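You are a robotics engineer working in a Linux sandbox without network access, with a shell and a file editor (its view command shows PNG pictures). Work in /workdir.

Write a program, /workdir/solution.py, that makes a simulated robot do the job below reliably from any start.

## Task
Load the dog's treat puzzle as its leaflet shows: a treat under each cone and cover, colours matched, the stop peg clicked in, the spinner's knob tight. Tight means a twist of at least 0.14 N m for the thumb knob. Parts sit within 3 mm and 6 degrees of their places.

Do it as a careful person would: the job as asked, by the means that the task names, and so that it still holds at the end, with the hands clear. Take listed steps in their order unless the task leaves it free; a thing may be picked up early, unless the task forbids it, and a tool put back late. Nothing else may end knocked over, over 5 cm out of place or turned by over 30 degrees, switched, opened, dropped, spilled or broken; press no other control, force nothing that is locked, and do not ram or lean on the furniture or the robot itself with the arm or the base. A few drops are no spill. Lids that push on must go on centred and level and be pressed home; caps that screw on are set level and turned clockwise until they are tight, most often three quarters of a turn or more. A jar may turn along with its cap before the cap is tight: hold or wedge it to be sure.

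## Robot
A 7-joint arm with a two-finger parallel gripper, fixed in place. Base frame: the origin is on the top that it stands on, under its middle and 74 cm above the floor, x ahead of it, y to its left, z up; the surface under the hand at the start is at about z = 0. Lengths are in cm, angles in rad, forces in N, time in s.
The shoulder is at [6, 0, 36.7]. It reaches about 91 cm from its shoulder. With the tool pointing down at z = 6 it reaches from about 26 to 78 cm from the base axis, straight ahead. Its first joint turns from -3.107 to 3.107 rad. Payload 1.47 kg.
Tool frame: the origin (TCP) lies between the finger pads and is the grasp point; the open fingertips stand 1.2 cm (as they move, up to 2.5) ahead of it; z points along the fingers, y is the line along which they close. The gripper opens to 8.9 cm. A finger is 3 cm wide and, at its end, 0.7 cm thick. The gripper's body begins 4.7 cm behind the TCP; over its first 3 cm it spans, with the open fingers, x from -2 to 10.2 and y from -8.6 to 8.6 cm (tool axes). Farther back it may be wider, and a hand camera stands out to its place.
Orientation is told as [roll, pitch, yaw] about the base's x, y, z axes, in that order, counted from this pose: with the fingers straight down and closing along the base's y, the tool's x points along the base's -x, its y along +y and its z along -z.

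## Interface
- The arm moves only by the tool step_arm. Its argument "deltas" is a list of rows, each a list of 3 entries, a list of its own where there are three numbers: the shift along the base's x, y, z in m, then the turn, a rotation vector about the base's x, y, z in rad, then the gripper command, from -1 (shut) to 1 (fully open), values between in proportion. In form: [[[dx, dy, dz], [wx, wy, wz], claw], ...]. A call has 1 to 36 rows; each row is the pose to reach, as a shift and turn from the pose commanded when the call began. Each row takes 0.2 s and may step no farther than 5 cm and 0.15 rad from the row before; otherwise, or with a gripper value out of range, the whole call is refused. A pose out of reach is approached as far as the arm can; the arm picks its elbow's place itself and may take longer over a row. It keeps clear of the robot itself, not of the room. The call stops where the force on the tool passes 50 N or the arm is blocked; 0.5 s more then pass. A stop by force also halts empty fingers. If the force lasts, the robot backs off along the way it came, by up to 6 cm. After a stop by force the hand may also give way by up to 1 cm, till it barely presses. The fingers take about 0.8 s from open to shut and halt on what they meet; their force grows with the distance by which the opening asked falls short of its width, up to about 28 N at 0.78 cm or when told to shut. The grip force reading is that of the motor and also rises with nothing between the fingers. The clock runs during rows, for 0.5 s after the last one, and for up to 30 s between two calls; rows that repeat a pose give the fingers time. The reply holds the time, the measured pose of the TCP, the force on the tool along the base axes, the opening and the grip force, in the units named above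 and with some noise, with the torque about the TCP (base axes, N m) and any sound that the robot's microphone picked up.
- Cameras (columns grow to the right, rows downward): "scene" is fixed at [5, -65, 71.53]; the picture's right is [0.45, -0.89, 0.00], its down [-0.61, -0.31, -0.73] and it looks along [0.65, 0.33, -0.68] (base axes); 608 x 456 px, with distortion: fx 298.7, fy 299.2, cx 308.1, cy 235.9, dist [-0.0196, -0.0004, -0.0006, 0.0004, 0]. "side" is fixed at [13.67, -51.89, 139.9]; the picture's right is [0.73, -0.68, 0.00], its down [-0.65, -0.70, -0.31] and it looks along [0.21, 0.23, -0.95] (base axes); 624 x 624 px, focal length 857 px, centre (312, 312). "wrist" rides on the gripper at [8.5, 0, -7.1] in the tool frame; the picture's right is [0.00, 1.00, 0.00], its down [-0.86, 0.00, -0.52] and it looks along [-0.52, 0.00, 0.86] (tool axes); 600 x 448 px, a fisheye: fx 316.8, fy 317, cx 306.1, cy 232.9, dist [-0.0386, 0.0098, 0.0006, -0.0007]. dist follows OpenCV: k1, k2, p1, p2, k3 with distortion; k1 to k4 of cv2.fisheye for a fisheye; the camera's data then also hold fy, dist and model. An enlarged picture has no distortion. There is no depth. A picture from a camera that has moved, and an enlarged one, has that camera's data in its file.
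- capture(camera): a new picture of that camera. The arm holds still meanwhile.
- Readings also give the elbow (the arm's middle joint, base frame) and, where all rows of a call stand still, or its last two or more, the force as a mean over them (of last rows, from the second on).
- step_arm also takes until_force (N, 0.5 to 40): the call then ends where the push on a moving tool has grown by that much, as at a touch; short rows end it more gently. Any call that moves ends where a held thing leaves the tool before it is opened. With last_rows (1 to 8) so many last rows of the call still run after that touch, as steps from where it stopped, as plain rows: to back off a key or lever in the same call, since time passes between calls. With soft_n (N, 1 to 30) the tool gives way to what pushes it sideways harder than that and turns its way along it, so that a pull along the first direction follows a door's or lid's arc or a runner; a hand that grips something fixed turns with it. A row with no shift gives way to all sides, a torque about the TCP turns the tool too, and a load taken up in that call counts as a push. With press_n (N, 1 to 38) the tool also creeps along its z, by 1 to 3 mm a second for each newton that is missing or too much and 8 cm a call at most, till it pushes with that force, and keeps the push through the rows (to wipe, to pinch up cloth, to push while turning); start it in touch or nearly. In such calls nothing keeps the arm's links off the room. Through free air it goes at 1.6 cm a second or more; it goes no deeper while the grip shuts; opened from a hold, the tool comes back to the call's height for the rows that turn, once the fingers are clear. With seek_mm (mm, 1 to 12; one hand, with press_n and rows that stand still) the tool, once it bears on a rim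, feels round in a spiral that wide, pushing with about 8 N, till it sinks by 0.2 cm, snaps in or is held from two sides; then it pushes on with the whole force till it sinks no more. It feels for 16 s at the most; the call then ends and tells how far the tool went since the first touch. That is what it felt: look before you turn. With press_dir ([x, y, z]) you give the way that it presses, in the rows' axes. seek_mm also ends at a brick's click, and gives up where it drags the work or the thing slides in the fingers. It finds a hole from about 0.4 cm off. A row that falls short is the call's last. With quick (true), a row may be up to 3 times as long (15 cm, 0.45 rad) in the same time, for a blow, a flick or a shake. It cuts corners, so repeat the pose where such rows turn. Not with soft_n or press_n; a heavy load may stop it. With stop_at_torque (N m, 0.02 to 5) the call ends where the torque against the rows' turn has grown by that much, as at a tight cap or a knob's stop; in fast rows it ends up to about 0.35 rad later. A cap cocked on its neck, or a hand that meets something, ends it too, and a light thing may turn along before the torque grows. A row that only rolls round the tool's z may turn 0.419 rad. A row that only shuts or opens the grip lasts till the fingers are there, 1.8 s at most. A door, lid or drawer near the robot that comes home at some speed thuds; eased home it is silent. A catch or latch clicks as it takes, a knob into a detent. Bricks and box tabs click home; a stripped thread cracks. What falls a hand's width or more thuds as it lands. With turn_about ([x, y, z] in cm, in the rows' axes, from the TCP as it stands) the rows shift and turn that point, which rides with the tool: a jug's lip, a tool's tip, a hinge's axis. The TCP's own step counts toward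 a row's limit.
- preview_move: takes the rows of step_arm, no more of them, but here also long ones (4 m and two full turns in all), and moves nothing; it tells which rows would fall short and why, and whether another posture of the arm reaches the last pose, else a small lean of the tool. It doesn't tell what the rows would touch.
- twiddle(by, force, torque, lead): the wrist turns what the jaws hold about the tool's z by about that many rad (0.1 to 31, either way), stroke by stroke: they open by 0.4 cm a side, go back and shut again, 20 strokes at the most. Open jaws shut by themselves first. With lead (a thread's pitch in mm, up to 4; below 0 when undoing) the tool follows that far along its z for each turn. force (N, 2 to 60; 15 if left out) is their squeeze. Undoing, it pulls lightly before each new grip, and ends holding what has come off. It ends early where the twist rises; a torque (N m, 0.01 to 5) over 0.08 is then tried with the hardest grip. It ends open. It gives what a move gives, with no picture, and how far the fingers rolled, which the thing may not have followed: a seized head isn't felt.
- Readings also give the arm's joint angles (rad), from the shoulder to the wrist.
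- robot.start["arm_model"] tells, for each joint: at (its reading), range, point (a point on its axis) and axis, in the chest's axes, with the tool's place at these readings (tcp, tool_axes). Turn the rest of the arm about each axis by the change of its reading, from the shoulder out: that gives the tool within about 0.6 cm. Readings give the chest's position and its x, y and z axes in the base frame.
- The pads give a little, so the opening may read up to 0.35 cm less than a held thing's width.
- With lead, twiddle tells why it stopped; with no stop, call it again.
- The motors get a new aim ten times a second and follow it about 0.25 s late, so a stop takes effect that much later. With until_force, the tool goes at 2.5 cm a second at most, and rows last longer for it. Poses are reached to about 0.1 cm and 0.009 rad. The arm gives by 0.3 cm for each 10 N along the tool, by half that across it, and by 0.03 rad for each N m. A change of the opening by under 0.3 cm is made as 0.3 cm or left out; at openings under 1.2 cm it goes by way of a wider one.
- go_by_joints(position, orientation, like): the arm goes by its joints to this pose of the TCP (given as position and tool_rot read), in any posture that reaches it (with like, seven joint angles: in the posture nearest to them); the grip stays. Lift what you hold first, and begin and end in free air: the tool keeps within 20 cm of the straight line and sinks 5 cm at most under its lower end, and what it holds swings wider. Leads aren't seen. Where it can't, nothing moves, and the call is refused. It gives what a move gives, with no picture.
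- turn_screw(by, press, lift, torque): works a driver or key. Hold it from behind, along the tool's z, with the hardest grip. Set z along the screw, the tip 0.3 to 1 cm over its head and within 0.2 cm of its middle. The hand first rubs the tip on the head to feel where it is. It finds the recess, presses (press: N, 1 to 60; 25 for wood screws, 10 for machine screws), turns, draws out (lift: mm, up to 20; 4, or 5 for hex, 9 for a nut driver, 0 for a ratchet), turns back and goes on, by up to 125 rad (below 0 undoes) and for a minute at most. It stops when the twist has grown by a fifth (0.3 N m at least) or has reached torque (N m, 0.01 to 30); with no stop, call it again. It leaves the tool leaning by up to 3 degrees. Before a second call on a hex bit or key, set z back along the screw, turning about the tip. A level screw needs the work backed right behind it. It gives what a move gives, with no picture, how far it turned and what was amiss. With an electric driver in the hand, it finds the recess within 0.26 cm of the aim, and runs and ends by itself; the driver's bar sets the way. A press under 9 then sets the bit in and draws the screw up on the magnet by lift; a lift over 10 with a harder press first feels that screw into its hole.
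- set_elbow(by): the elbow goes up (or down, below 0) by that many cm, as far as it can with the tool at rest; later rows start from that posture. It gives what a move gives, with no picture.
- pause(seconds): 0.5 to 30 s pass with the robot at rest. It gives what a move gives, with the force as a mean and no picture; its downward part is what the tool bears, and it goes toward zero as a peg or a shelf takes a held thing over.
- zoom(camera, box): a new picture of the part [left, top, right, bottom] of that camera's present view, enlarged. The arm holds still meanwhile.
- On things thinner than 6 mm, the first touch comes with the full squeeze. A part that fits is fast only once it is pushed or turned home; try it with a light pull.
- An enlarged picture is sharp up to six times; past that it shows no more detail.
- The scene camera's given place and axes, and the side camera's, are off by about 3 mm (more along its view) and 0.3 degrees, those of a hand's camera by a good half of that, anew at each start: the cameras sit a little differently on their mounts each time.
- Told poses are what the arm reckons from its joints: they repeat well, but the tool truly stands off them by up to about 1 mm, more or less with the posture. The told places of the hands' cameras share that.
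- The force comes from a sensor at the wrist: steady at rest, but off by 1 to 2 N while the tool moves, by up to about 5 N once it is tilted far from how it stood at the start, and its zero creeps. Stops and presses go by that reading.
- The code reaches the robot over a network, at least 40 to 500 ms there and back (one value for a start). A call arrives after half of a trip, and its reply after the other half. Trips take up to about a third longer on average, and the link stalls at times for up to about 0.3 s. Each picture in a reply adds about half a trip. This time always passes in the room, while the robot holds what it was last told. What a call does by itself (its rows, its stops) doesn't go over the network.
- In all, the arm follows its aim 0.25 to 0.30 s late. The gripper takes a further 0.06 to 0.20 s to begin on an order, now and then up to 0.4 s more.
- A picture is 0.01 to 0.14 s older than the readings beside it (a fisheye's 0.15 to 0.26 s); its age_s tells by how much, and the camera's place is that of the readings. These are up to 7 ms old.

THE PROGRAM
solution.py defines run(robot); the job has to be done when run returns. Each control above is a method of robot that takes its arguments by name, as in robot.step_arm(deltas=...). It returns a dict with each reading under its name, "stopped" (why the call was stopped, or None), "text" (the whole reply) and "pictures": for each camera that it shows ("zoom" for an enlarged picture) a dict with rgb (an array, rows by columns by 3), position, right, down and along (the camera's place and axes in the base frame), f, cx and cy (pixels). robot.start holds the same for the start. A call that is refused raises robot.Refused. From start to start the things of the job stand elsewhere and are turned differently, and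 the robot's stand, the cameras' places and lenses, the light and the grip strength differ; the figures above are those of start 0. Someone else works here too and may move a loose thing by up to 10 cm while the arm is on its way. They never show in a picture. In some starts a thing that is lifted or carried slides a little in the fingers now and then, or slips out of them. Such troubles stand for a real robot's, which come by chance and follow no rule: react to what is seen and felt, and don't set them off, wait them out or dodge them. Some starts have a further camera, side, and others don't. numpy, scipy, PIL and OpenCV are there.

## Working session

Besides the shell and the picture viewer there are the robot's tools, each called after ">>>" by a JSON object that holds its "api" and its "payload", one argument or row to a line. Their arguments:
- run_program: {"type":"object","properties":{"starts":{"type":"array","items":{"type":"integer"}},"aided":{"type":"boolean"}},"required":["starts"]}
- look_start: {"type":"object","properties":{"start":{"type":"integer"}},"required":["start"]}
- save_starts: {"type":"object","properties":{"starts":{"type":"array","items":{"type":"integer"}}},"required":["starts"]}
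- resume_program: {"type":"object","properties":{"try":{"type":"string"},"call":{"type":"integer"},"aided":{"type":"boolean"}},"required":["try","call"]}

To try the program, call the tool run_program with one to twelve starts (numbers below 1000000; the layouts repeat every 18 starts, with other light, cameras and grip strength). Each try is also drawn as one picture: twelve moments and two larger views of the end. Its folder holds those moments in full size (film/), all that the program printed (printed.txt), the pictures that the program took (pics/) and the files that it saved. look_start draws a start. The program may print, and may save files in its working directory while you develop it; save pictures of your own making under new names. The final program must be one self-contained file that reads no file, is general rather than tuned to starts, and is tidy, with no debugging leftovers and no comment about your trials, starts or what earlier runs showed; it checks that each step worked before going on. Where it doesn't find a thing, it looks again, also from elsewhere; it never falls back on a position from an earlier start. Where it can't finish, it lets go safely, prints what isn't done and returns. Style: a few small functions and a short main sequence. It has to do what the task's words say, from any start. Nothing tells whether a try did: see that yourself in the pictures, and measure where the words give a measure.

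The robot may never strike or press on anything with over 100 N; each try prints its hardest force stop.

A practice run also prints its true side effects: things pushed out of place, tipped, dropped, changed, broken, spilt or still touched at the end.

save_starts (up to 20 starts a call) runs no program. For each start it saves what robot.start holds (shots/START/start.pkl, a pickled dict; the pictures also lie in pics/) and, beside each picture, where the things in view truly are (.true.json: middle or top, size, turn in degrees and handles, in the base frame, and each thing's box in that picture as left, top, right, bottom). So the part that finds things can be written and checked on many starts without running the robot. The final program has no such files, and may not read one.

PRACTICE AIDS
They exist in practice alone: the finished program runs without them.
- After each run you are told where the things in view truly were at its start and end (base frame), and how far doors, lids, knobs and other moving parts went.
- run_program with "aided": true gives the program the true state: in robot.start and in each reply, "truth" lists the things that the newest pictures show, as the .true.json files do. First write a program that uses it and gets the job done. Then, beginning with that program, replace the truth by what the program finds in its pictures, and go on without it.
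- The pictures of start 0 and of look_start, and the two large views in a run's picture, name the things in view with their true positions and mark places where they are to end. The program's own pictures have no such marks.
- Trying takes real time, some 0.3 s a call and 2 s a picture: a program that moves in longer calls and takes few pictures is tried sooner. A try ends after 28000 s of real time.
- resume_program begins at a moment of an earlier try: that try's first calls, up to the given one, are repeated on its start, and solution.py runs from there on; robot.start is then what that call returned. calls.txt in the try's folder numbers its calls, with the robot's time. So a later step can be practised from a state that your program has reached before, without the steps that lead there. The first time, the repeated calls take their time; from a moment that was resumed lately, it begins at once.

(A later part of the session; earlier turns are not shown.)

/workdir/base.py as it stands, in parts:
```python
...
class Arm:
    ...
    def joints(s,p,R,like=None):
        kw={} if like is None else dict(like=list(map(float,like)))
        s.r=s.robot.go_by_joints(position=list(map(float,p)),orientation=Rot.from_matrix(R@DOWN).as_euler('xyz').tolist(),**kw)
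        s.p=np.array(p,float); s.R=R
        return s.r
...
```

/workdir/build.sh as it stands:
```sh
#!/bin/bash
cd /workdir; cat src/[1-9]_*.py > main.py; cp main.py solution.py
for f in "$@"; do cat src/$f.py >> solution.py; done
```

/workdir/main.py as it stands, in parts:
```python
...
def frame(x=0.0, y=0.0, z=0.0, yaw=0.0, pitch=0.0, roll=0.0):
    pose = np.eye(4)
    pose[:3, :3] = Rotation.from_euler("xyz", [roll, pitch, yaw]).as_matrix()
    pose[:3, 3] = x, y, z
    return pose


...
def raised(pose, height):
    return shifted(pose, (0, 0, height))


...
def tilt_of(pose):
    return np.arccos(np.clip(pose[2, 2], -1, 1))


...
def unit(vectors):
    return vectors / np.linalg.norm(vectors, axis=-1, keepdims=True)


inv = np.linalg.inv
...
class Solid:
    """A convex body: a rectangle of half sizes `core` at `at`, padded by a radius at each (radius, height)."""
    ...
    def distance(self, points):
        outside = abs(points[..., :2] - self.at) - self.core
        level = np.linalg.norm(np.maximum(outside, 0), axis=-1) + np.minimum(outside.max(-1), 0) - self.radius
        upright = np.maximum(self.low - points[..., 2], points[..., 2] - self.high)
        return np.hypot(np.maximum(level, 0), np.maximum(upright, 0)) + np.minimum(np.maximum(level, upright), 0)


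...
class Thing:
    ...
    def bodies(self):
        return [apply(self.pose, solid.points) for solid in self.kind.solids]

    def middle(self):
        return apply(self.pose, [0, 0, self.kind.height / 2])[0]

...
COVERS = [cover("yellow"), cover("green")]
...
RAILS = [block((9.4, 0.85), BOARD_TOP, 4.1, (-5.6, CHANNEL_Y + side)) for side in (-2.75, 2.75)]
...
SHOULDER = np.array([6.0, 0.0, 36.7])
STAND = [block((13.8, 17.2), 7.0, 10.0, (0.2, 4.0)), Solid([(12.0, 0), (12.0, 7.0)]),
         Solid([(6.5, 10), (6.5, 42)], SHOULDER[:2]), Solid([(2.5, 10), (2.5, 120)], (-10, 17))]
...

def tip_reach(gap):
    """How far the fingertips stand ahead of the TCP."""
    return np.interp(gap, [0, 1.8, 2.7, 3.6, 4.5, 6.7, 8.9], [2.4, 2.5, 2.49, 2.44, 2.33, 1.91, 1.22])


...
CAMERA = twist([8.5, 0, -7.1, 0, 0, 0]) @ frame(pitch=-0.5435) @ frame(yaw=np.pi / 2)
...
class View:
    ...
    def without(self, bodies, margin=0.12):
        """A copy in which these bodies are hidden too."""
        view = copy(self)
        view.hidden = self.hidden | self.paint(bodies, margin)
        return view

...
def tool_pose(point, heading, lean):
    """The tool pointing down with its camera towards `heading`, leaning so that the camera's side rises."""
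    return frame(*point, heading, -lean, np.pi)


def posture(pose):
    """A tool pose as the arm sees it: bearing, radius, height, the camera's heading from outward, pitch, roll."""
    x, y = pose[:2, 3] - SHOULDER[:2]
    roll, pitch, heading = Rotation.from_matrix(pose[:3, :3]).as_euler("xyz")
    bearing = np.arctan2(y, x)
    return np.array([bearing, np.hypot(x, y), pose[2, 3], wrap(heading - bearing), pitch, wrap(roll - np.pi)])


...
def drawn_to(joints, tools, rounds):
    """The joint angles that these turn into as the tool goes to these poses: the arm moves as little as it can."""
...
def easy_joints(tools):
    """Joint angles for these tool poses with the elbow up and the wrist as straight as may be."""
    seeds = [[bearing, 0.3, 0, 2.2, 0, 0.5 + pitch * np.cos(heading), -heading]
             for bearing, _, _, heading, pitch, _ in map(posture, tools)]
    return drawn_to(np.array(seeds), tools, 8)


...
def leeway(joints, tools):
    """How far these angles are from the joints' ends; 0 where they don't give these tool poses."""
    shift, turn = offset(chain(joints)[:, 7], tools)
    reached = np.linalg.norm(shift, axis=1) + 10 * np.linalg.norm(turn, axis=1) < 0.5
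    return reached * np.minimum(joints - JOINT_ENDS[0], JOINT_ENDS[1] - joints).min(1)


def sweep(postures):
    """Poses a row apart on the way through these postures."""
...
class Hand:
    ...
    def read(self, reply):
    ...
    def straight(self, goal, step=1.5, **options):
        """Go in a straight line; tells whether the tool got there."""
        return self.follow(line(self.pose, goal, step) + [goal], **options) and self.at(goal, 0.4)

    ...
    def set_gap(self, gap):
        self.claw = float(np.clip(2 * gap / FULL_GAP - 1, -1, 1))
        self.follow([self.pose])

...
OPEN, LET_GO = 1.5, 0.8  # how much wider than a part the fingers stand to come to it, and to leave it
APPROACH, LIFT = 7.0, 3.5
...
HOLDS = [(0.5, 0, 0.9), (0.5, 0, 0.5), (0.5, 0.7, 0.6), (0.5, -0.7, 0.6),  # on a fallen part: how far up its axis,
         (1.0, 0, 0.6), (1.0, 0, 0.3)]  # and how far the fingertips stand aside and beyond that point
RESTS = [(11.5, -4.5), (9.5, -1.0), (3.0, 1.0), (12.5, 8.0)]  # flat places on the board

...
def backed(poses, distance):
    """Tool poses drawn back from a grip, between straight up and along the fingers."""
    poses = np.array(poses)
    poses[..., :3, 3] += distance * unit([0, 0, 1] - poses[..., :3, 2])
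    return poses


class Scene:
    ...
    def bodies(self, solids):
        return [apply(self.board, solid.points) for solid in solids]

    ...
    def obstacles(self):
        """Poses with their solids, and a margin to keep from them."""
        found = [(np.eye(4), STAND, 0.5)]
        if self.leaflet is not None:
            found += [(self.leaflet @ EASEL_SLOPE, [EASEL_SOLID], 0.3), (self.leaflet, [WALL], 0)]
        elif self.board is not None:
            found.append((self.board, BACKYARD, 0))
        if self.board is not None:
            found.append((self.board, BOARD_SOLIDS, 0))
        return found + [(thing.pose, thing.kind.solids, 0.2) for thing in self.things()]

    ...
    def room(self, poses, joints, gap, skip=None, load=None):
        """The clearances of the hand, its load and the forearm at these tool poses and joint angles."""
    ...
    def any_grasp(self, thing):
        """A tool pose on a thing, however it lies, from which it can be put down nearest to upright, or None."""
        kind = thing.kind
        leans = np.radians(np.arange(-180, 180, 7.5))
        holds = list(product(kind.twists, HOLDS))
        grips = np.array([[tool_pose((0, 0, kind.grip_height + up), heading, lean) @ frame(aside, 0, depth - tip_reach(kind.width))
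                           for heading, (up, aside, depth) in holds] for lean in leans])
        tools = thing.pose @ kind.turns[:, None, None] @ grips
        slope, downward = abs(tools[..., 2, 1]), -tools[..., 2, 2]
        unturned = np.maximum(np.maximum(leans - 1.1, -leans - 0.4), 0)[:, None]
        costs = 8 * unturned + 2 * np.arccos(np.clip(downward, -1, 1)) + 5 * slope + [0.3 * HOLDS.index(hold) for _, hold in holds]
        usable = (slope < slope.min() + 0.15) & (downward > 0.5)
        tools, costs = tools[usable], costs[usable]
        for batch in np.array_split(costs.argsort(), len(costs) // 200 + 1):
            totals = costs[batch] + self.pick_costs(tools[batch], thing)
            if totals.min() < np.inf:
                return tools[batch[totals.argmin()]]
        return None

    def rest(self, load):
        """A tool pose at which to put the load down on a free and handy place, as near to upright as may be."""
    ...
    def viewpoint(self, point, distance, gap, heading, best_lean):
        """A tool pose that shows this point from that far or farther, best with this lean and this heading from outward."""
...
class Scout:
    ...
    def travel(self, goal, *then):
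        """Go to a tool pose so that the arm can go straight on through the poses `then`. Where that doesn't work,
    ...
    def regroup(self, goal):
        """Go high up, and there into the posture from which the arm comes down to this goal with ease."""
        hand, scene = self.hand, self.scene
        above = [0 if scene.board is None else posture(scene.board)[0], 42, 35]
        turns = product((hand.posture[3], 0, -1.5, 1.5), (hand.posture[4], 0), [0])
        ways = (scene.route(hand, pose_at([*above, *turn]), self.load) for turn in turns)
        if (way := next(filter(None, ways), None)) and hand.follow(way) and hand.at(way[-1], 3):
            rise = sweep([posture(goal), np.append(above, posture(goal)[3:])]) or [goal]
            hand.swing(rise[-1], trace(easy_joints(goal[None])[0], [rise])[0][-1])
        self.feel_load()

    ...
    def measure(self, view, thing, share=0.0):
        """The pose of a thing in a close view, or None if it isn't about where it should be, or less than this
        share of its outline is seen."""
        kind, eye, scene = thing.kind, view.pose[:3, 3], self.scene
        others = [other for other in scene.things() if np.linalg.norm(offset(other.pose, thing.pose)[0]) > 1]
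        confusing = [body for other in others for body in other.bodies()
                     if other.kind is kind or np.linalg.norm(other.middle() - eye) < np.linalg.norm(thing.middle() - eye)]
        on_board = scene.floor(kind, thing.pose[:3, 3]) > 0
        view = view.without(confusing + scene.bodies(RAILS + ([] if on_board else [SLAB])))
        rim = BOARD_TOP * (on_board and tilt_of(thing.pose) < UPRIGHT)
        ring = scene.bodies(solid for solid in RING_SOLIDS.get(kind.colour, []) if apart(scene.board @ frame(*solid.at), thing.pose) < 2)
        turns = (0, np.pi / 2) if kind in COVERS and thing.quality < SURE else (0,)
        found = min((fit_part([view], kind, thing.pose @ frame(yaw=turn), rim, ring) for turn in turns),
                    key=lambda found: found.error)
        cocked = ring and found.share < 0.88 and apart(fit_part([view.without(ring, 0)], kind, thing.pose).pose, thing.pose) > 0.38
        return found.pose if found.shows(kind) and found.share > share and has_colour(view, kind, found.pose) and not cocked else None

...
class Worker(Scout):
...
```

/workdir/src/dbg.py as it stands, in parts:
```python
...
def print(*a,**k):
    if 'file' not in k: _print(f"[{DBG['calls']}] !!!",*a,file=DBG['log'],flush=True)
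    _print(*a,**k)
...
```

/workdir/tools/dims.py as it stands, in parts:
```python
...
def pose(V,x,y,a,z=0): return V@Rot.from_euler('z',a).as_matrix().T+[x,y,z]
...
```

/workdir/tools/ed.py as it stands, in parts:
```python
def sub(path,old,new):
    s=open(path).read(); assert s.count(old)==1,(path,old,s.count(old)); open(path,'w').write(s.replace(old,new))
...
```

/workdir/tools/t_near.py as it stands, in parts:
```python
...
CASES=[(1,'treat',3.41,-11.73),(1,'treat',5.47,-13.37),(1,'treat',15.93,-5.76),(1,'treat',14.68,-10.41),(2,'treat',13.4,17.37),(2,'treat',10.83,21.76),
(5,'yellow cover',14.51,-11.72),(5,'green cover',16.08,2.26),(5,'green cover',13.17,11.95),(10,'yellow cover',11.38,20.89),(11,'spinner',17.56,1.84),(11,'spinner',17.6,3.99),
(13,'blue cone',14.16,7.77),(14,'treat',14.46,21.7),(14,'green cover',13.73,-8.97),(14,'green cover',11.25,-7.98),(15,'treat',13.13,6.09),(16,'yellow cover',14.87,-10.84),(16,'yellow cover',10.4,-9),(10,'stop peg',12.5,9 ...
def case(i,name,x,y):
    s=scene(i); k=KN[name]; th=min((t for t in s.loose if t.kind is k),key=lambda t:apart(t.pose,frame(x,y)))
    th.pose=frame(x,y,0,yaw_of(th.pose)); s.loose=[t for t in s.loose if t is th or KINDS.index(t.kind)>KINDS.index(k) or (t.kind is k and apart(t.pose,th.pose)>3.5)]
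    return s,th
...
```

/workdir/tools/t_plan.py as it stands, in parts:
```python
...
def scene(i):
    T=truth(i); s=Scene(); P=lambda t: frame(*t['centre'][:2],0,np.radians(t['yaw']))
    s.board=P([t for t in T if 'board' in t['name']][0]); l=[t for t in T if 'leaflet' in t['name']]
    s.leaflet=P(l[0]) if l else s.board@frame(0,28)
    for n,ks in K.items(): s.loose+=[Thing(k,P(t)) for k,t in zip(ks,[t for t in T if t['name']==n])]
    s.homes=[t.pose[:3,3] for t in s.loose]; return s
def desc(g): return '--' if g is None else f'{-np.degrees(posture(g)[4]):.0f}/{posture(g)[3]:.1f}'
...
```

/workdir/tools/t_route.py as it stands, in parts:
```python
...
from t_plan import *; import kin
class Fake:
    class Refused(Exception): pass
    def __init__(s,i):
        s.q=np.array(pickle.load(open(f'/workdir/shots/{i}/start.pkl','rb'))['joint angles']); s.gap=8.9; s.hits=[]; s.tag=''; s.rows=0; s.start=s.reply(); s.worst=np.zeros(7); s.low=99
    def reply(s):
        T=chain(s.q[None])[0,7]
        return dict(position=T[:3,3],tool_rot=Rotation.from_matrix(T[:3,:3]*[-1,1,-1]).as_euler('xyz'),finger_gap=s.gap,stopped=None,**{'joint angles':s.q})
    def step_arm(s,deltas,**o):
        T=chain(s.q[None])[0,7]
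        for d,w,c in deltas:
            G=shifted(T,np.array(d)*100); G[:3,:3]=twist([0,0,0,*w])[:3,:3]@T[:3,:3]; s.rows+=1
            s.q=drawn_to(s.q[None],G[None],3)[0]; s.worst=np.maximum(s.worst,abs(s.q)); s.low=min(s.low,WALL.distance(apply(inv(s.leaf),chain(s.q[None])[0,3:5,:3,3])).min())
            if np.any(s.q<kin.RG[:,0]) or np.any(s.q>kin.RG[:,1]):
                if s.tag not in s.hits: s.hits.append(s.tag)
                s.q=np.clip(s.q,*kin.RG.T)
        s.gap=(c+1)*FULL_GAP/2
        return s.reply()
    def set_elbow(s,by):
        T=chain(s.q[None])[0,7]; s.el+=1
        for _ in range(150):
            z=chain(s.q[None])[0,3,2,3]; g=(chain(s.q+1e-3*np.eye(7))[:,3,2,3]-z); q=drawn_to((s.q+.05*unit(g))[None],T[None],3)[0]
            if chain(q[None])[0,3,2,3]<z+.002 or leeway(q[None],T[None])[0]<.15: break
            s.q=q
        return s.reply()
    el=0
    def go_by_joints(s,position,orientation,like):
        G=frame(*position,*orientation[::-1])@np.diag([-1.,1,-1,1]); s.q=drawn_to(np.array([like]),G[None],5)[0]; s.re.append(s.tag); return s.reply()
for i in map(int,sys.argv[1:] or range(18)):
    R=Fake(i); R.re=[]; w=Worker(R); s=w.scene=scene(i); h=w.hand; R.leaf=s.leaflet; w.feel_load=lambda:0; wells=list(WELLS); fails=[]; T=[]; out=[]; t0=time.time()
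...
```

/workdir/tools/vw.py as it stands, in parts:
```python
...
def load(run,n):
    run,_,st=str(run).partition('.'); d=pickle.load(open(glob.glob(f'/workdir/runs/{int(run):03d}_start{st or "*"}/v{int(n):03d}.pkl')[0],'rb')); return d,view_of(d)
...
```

```bash
cd /workdir && export PYTHONPATH=tools:$PYTHONPATH OMP_NUM_THREADS=1 && cat tools/ed.py && python3 - <<'E'
from ed import *
sub(S,'Solid([(12.0, 0), (12.0, 7.0)])','Solid([(10.8, 0), (10.8, 7.0)])')
sub(S,'''def tip_reach(gap):''','''def by_the_stand(poses):
    """Whether these poses are under the stand's plate, which overhangs the table, or close beside it."""
    return STAND[0].distance(poses[..., :3, 3] * [1, 1, 0] + [0, 0, 8]) < 4


def tip_reach(gap):''')
sub(M,'''    """Joint angles for these tool poses with the elbow up and the wrist as straight as may be."""
''','''    """Joint angles for these tool poses with the elbow up and the wrist as straight as may be. Where the tool
    points under the stand, the elbow leans aside if that keeps the last joint from its end."""
''')
sub(M,'''    return drawn_to(np.array(seeds), tools, 8)
''','''    joints = drawn_to(np.array(seeds), tools, 8)
    excess = (joints[:, 6] - np.clip(joints[:, 6], -2.6, 2.6)) * by_the_stand(tools @ frame(z=APPROACH)) * (tools[:, 2, 2] > -0.72)
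    return drawn_to(joints + np.outer(excess, [1.6, 0, -1.1, 0, 1.3, 0, -1]), tools, 5) if excess.any() else joints
''')
sub(P,'''    """Tool poses drawn back from a grip, between straight up and along the fingers."""
    poses = np.array(poses)
    poses[..., :3, 3] += distance * unit([0, 0, 1] - poses[..., :3, 2])
''','''    """Tool poses drawn back from a grip: by the stand along the fingers, elsewhere between that and straight up."""
    poses = np.array(poses)
    poses[..., :3, 3] += distance * unit(np.multiply.outer(~by_the_stand(poses), [0, 0, 1]) - poses[..., :3, 2])
''')
sub(P,'[(np.eye(4), STAND, 0.5)]','[(np.eye(4), STAND, 0.25)]')
sub(P,'''        holds = list(product(kind.twists, HOLDS))
        grips = np.array([[tool_pose((0, 0, kind.grip_height + up), heading, lean) @ frame(aside, 0, depth - tip_reach(kind.width))
                           for heading, (up, aside, depth) in holds] for lean in leans])
''','''        holds = list(product(kind.twists, SKEWS if kind in COVERS else [0], HOLDS))
        grips = np.array([[tool_pose((0, 0, kind.grip_height + up), heading + skew, lean)
                           @ frame(aside, 0, depth - tip_reach(kind.width))
                           for heading, skew, (up, aside, depth) in holds] for lean in leans])
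''')
sub(P,'''        costs = 8 * unturned + 2 * np.arccos(np.clip(downward, -1, 1)) + 5 * slope + [0.3 * HOLDS.index(hold) for _, hold in holds]
        usable = (slope < slope.min() + 0.15) & (downward > 0.5)
''','''        costs = 8 * unturned + 2 * np.arccos(np.clip(downward, -1, 1)) + 5 * slope
        costs += [10 * abs(skew) + 0.3 * HOLDS.index(hold) for _, skew, hold in holds]
        usable = (slope < slope.min() + 0.15) & (downward > 0.37)
''')
sub(P,'''         (1.0, 0, 0.6), (1.0, 0, 0.3)]  # and how far the fingertips stand aside and beyond that point
''','''         (1.0, 0, 0.6), (1.0, 0, 0.3), (0.5, 0, 0.2)]  # and how far the fingertips stand aside and beyond that point
SKEWS = (0, 0.22, -0.22, 0.48, -0.48)  # by which the closing fingers may have to turn a cover
''')
sub(J,'''            rise = sweep([posture(goal), np.append(above, posture(goal)[3:])]) or [goal]
''','''            upright = by_the_stand(goal @ frame(z=APPROACH))
            rise = sweep([posture(goal), np.append(above, posture(goal)[3:] * [1, not upright, 1])]) or [goal]
''')
sub(J,'''view.without(confusing + scene.bodies(RAILS''','''view.without(confusing + [STAND[0].points] + scene.bodies(RAILS''')
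E
./build.sh && cat > tools/t_near2.py <<'E'
import sys; args=sys.argv[1:]; sys.argv=sys.argv[:1]
from t_near import *
src=open('/workdir/tools/t_route.py').read(); exec(src[src.index('class Fake'):src.index('for i in map')]); import kin
for n in map(int,args or range(len(CASES))):
    c=CASES[n]; s,th=case(*c); k=th.kind; t0=time.time(); g=s.any_grasp(th); t1=time.time()-t0
    if g is None: print(n,c,'NONE %.0fs'%t1,flush=True); continue
    R=Fake(c[0]); R.re=[]; w=Worker(R); w.scene=s; h=w.hand; R.leaf=s.leaflet; w.feel_load=lambda:0; msg=''
    try:
        h.straight(raised(h.pose,max(0,33-h.pose[2,3])))
        R.tag='look'; w.travel(s.viewpoint(np.append(th.pose[:2,3],2),26,8.9,0,1.0))
        h.set_gap(k.width+OPEN); R.tag='app'; w.travel(backed(g,APPROACH),g); h.straight(g); q=h.joints; h.set_gap(k.width); s.loose.remove(th); w.load=Thing(k,inv(g)@th.pose); h.straight(backed(g,LIFT))
        r=s.rest(w.load); R.tag='rest'; w.travel(raised(r,2.5),r); msg=f'OK q {q} rest {desc(r)} tilt {np.degrees(tilt_of(r@w.load.pose)):.0f}'
    except Trouble as e: msg=f'FAIL {R.tag} {e}'
    print(n,c,'%.0fs'%t1,desc(g),msg,'regroup',R.re,'hits',R.hits,'low %.0f'%R.low,flush=True)
E
(timeout 560 python3 tools/t_near2.py 0 1 2 3 4 5 6 7 8 9 > /tmp/a.txt 2>&1 & timeout 560 python3 tools/t_near2.py 10 11 12 13 14 15 16 17 18 19 20 > /tmp/b.txt 2>&1; wait); cat /tmp/a.txt /tmp/b.txt
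```

```text
def sub(path,old,new):
    s=open(path).read(); assert s.count(old)==1,(path,old,s.count(old)); open(path,'w').write(s.replace(old,new))
def between(path,a,b,new):
    s=open(path).read(); i=s.index(a); j=s.index(b,i); open(path,'w').write(s[:i]+new+s[j:])
S,V,M,P,J,D=['/workdir/src/'+n+'.py' for n in '1_shapes 2_vision 3_motion 4_plan 5_job dbg'.split()]
0 (1, 'treat', 3.41, -11.73) NONE 3s
1 (1, 'treat', 5.47, -13.37) 1s 45/-3.0 OK q [-0.61  0.71 -0.71  2.61  0.64  0.95  2.59] rest 45/-1.2 tilt 0 regroup [] hits [] low 27
2 (1, 'treat', 15.93, -5.76) 2s -38/0.9 OK q [-0.54  0.4   0.35  2.85 -0.84  0.68  0.26] rest -38/-0.0 tilt 0 regroup ['look'] hits [] low 13
3 (1, 'treat', 14.68, -10.41) 1s 45/-2.7 OK q [ 0.29  0.68 -0.67  2.65  0.48  0.83  2.58] rest 45/-1.2 tilt 0 regroup ['app'] hits [] low 15
4 (2, 'treat', 13.4, 17.37) 1s 45/2.1 OK q [-0.52  0.95  0.86  2.61 -0.65  0.81 -2.16] rest 45/-1.2 tilt 0 regroup ['rest'] hits [] low 28
5 (2, 'treat', 10.83, 21.76) 2s 45/2.9 OK q [ 0.42  0.83  0.73  2.32 -0.53  1.1  -2.6 ] rest 45/-1.2 tilt 0 regroup ['rest'] hits [] low 20
6 (5, 'yellow cover', 14.51, -11.72) 0s 53/3.1 OK q [-2.02  0.99  0.86  2.42 -0.78  1.29 -2.49] rest 53/-1.2 tilt 0 regroup ['rest'] hits [] low 22
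7 (5, 'green cover', 16.08, 2.26) 1s 52/2.4 OK q [-1.21  0.74  0.64  2.68 -0.43  0.87 -2.57] rest 53/-1.2 tilt 0 regroup ['app', 'rest'] hits [] low 28
8 (5, 'green cover', 13.17, 11.95) 2s 60/1.9 OK q [-0.85  0.94  0.7   2.62 -0.39  0.88 -2.42] rest 60/-1.2 tilt 0 regroup ['rest'] hits [] low 27
9 (10, 'yellow cover', 11.38, 20.89) 0s 52/2.8 OK q [ 0.58  0.77  0.49  2.26 -0.19  1.12 -2.77] rest 53/-1.8 tilt 0 regroup ['rest'] hits [] low 18
10 (11, 'spinner', 17.56, 1.84) 0s 52/2.3 OK q [-1.17  0.73  0.58  2.65 -0.31  0.83 -2.63] rest 53/1.2 tilt 0 regroup [] hits [] low 13
11 (11, 'spinner', 17.6, 3.99) 0s 52/2.2 OK q [-1.2   0.77  0.64  2.68 -0.37  0.8  -2.54] rest 53/-1.2 tilt 0 regroup ['rest'] hits [] low 12
12 (13, 'blue cone', 14.16, 7.77) 0s 53/2.4 OK q [-0.53  0.62  0.59  2.69 -0.2   0.86 -2.71] rest 53/-1.8 tilt 0 regroup ['app', 'rest'] hits [] low 23
13 (14, 'treat', 14.46, 21.7) NONE 6s
14 (14, 'green cover', 13.73, -8.97) 1s 52/-2.7 OK q [ 0.32  0.75 -0.65  2.59  0.45  0.97  2.6 ] rest 52/-1.8 tilt 0 regroup [] hits [] low 15
15 (14, 'green cover', 11.25, -7.98) 2s 60/-2.4 FAIL look the arm did not get to its goal regroup ['look'] hits [] low 35
16 (15, 'treat', 13.13, 6.09) 1s 53/2.3 OK q [-0.62  0.68  0.52  2.72 -0.3   0.78 -2.68] rest 53/1.8 tilt 0 regroup ['look', 'rest'] hits [] low 25
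17 (16, 'yellow cover', 14.87, -10.84) 0s 45/-2.6 OK q [ 0.2   0.59 -0.6   2.67  0.27  0.79  2.69] rest 45/1.2 tilt 0 regroup ['app', 'rest'] hits [] low 14
18 (16, 'yellow cover', 10.4, -9) NONE 3s
19 (10, 'stop peg', 12.5, 9) 0s 53/2.2 OK q [-0.45  0.66  0.53  2.72 -0.16  0.75 -2.71] rest 53/-1.8 tilt 0 regroup ['look', 'rest'] hits [] low 18
20 (10, 'thumb knob', 13, 12) 1s 52/2.1 OK q [-0.3   0.67  0.51  2.68 -0.01  0.74 -2.74] rest 52/-1.8 tilt 0 regroup ['rest'] hits [] low 18
```

```bash
cd /workdir && export PYTHONPATH=tools:$PYTHONPATH OMP_NUM_THREADS=1 && cat > /tmp/x.py <<'E'
from t_near import *
for n in (15,18,2,16,19,0):
    s,th=case(*CASES[n])
    for hd,ln in ((-1.2,.1),(1.2,.1),(0,1.0)):
        p=s.viewpoint(np.append(th.pose[:2,3],2),26,8.9,hd,ln); eye=(p@CAMERA)[:3,3]; ray=np.linspace(eye,th.middle(),60)
        print(n,posture(p),easy_joints(p[None])[0],'eye',eye,'clear %.1f'%min(so.distance(ray).min() for so in STAND))
s,th=case(*CASES[18]); k=th.kind
for lean in (60,67.5):
 for kk in (2,3):
  for sk in (0,.22,.48):
   for up,a,d in ((.5,0,.2),(.5,0,-.2),(.5,0,-.5),(.9,0,-.3)):
    g=th.pose@frame(yaw=kk*np.pi/2+sk)@tool_pose((0,0,1.9+up),0,np.radians(lean))@frame(a,0,d-tip_reach(2.2))
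    T=np.array([backed(g,b) for b in (7,3.5,0)]); q=easy_joints(T); R=s.room(T,q,3.7,th)
    if R.min()>-.3: print(lean,kk,sk,(up,a,d),leeway(q,T),R.min(0),R.argmin(0))
E
python3 /tmp/x.py
```

```text
15 [-0.6  18.83 13.86 -2.79 -1.05  0.  ] [ 0.3   0.5  -0.68  2.38  0.09  1.41  2.82] eye [ 23.42 -11.05  24.77] clear 0.1
15 [-1.38 18.83 13.86  2.79 -1.05  0.  ] [-2.27  0.5   0.68  2.38 -0.09  1.41 -2.82] eye [  9.25 -20.37  24.77] clear -1.3
15 [-1.38 18.83 13.86  2.79 -1.05  0.  ] [-2.27  0.5   0.68  2.38 -0.09  1.41 -2.82] eye [  9.25 -20.37  24.77] clear -1.3
18 [-0.73 19.27 13.86 -2.78 -1.05  0.  ] [ 0.16  0.51 -0.68  2.36  0.09  1.41  2.82] eye [ 22.08 -13.59  24.77] clear -0.5
18 [-1.5  19.27 13.86  2.78 -1.05  0.  ] [-2.39  0.51  0.68  2.36 -0.09  1.41 -2.82] eye [  6.85 -21.04  24.77] clear -0.9
18 [-0.73 19.27 13.86 -2.78 -1.05  0.  ] [ 0.16  0.51 -0.68  2.36  0.09  1.41  2.82] eye [ 22.08 -13.59  24.77] clear -0.5
2 [-1.07 18.63 13.86  2.55 -1.05 -0.  ] [-2.04  0.45  0.63  2.43  0.04  1.35 -2.83] eye [ 14.72 -18.25  24.77] clear 1.5
2 [-1.07 18.63 13.86  2.55 -1.05 -0.  ] [-2.04  0.45  0.63  2.43  0.04  1.35 -2.83] eye [ 14.72 -18.25  24.77] clear 1.5
2 [-1.07 18.63 13.86  2.55 -1.05 -0.  ] [-2.04  0.45  0.63  2.43  0.04  1.35 -2.83] eye [ 14.72 -18.25  24.77] clear 1.5
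16 [ 0.31 18.67 13.86  2.8  -1.05  0.  ] [-0.58  0.5   0.68  2.38 -0.09  1.41 -2.82] eye [25.67  5.65 24.77] clear 2.1
16 [ 0.31 18.67 13.86  2.8  -1.05  0.  ] [-0.58  0.5   0.68  2.38 -0.09  1.41 -2.82] eye [25.67  5.65 24.77] clear 2.1
16 [ 0.31 18.67 13.86  2.8  -1.05  0.  ] [-0.58  0.5   0.68  2.38 -0.09  1.41 -2.82] eye [25.67  5.65 24.77] clear 2.1
19 [ 0.39 18.31 13.86  2.56 -1.05 -0.  ] [-0.58  0.44  0.63  2.44  0.04  1.35 -2.83] eye [24.81  6.55 24.77] clear 1.2
19 [ 0.39 18.31 13.86  2.56 -1.05 -0.  ] [-0.58  0.44  0.63  2.44  0.04  1.35 -2.83] eye [24.81  6.55 24.77] clear 1.2
19 [ 0.39 18.31 13.86  2.56 -1.05 -0.  ] [-0.58  0.44  0.63  2.44  0.04  1.35 -2.83] eye [24.81  6.55 24.77] clear 1.2
0 [-1.79 19.51 16.06  0.    0.17  0.  ] [-1.79 -0.53  0.    3.03 -0.    0.81  0.  ] eye [ -0.28 -28.43  21.58] clear 1.4
0 [-1.79 19.51 16.06  0.    0.17  0.  ] [-1.79 -0.53  0.    3.03 -0.    0.81  0.  ] eye [ -0.28 -28.43  21.58] clear 1.4
0 [-1.79 19.51 16.06  0.    0.17  0.  ] [-1.79 -0.53  0.    3.03 -0.    0.81  0.  ] eye [ -0.28 -28.43  21.58] clear 1.4
60 3 0.22 (0.5, 0, 0.2) [0.35 0.4  0.45] [ 1.24  0.28 -0.09] [1 1 1]
60 3 0.22 (0.5, 0, -0.2) [0.35 0.39 0.44] [1.58 0.29 0.  ] [1 1 1]
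60 3 0.22 (0.5, 0, -0.5) [0.35 0.39 0.44] [ 1.84  0.29 -0.05] [1 1 1]
67.5 2 0.22 (0.5, 0, 0.2) [0.4  0.41 0.44] [ 1.32  0.66 -0.05] [1 1 1]
67.5 2 0.22 (0.5, 0, -0.2) [0.39 0.41 0.44] [1.63 0.78 0.32] [1 1 1]
67.5 2 0.22 (0.5, 0, -0.5) [0.39 0.41 0.43] [1.88 0.75 0.43] [1 1 1]
67.5 2 0.22 (0.9, 0, -0.3) [0.39 0.41 0.43] [1.67 0.39 0.09] [1 1 1]
67.5 2 0.48 (0.5, 0, -0.2) [0.38 0.4  0.42] [1.08 0.54 0.03] [1 1 1]
67.5 2 0.48 (0.5, 0, -0.5) [0.38 0.4  0.42] [1.32 0.55 0.27] [1 1 1]
67.5 2 0.48 (0.9, 0, -0.3) [0.38 0.39 0.41] [ 1.1   0.18 -0.1 ] [1 1 1]
67.5 3 0 (0.5, 0, 0.2) [0.4  0.43 0.46] [ 0.07 -0.23 -0.09] [11 11  1]
67.5 3 0 (0.9, 0, -0.3) [0.4  0.42 0.45] [ 0.66 -0.05 -0.03] [11 11 11]
```

```bash
cd /workdir; ls; wc -l src/*.py; diff -r bak/src_049 src | head -300
```

```text
bak
base.py
board_views.pkl
build.sh
log.txt
main.py
part_views.pkl
pics
q.txt
runs
shots
solution.py
src
start0
tools
  243 src/1_shapes.py
  424 src/2_vision.py
  194 src/3_motion.py
  249 src/4_plan.py
  578 src/5_job.py
   99 src/dbg.py
   35 src/x_drop.py
   39 src/x_job.py
   18 src/x_reach.py
   11 src/x_res.py
    5 src/x_t.py
 1895 total
diff -r bak/src_049/1_shapes.py src/1_shapes.py
204c204
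< STAND = [block((13.8, 17.2), 7.0, 10.0, (0.2, 4.0)), Solid([(12.0, 0), (12.0, 7.0)]),
---
> STAND = [block((13.8, 17.2), 7.0, 10.0, (0.2, 4.0)), Solid([(10.8, 0), (10.8, 7.0)]),
210a211,215
> 
> 
> def by_the_stand(poses):
>     """Whether these poses are under the stand's plate, which overhangs the table, or close beside it."""
>     return STAND[0].distance(poses[..., :3, 3] * [1, 1, 0] + [0, 0, 8]) < 4
diff -r bak/src_049/3_motion.py src/3_motion.py
54c54,55
<     """Joint angles for these tool poses with the elbow up and the wrist as straight as may be."""
---
>     """Joint angles for these tool poses with the elbow up and the wrist as straight as may be. Where the tool
>     points under the stand, the elbow leans aside if that keeps the last joint from its end."""
57c58,60
<     return drawn_to(np.array(seeds), tools, 8)
---
>     joints = drawn_to(np.array(seeds), tools, 8)
>     excess = (joints[:, 6] - np.clip(joints[:, 6], -2.6, 2.6)) * by_the_stand(tools @ frame(z=APPROACH)) * (tools[:, 2, 2] > -0.72)
>     return drawn_to(joints + np.outer(excess, [1.6, 0, -1.1, 0, 1.3, 0, -1]), tools, 5) if excess.any() else joints
diff -r bak/src_049/4_plan.py src/4_plan.py
10c10,11
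<          (1.0, 0, 0.6), (1.0, 0, 0.3)]  # and how far the fingertips stand aside and beyond that point
---
>          (1.0, 0, 0.6), (1.0, 0, 0.3), (0.5, 0, 0.2)]  # and how far the fingertips stand aside and beyond that point
> SKEWS = (0, 0.22, -0.22, 0.48, -0.48)  # by which the closing fingers may have to turn a cover
30c31
<     """Tool poses drawn back from a grip, between straight up and along the fingers."""
---
>     """Tool poses drawn back from a grip: by the stand along the fingers, elsewhere between that and straight up."""
32c33
<     poses[..., :3, 3] += distance * unit([0, 0, 1] - poses[..., :3, 2])
---
>     poses[..., :3, 3] += distance * unit(np.multiply.outer(~by_the_stand(poses), [0, 0, 1]) - poses[..., :3, 2])
70c71
<         found = [(np.eye(4), STAND, 0.5)]
---
>         found = [(np.eye(4), STAND, 0.25)]
144,146c145,148
<         holds = list(product(kind.twists, HOLDS))
<         grips = np.array([[tool_pose((0, 0, kind.grip_height + up), heading, lean) @ frame(aside, 0, depth - tip_reach(kind.width))
<                            for heading, (up, aside, depth) in holds] for lean in leans])
---
>         holds = list(product(kind.twists, SKEWS if kind in COVERS else [0], HOLDS))
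>         grips = np.array([[tool_pose((0, 0, kind.grip_height + up), heading + skew, lean)
>                            @ frame(aside, 0, depth - tip_reach(kind.width))
>                            for heading, skew, (up, aside, depth) in holds] for lean in leans])
150,151c152,154
<         costs = 8 * unturned + 2 * np.arccos(np.clip(downward, -1, 1)) + 5 * slope + [0.3 * HOLDS.index(hold) for _, hold in holds]
<         usable = (slope < slope.min() + 0.15) & (downward > 0.5)
---
>         costs = 8 * unturned + 2 * np.arccos(np.clip(downward, -1, 1)) + 5 * slope
>         costs += [10 * abs(skew) + 0.3 * HOLDS.index(hold) for _, skew, hold in holds]
>         usable = (slope < slope.min() + 0.15) & (downward > 0.37)
diff -r bak/src_049/5_job.py src/5_job.py
49c49,50
<             rise = sweep([posture(goal), np.append(above, posture(goal)[3:])]) or [goal]
---
>             upright = by_the_stand(goal @ frame(z=APPROACH))
>             rise = sweep([posture(goal), np.append(above, posture(goal)[3:] * [1, not upright, 1])]) or [goal]
152c153
<         view = view.without(confusing + scene.bodies(RAILS + ([] if on_board else [SLAB])))
---
>         view = view.without(confusing + [STAND[0].points] + scene.bodies(RAILS + ([] if on_board else [SLAB])))
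```

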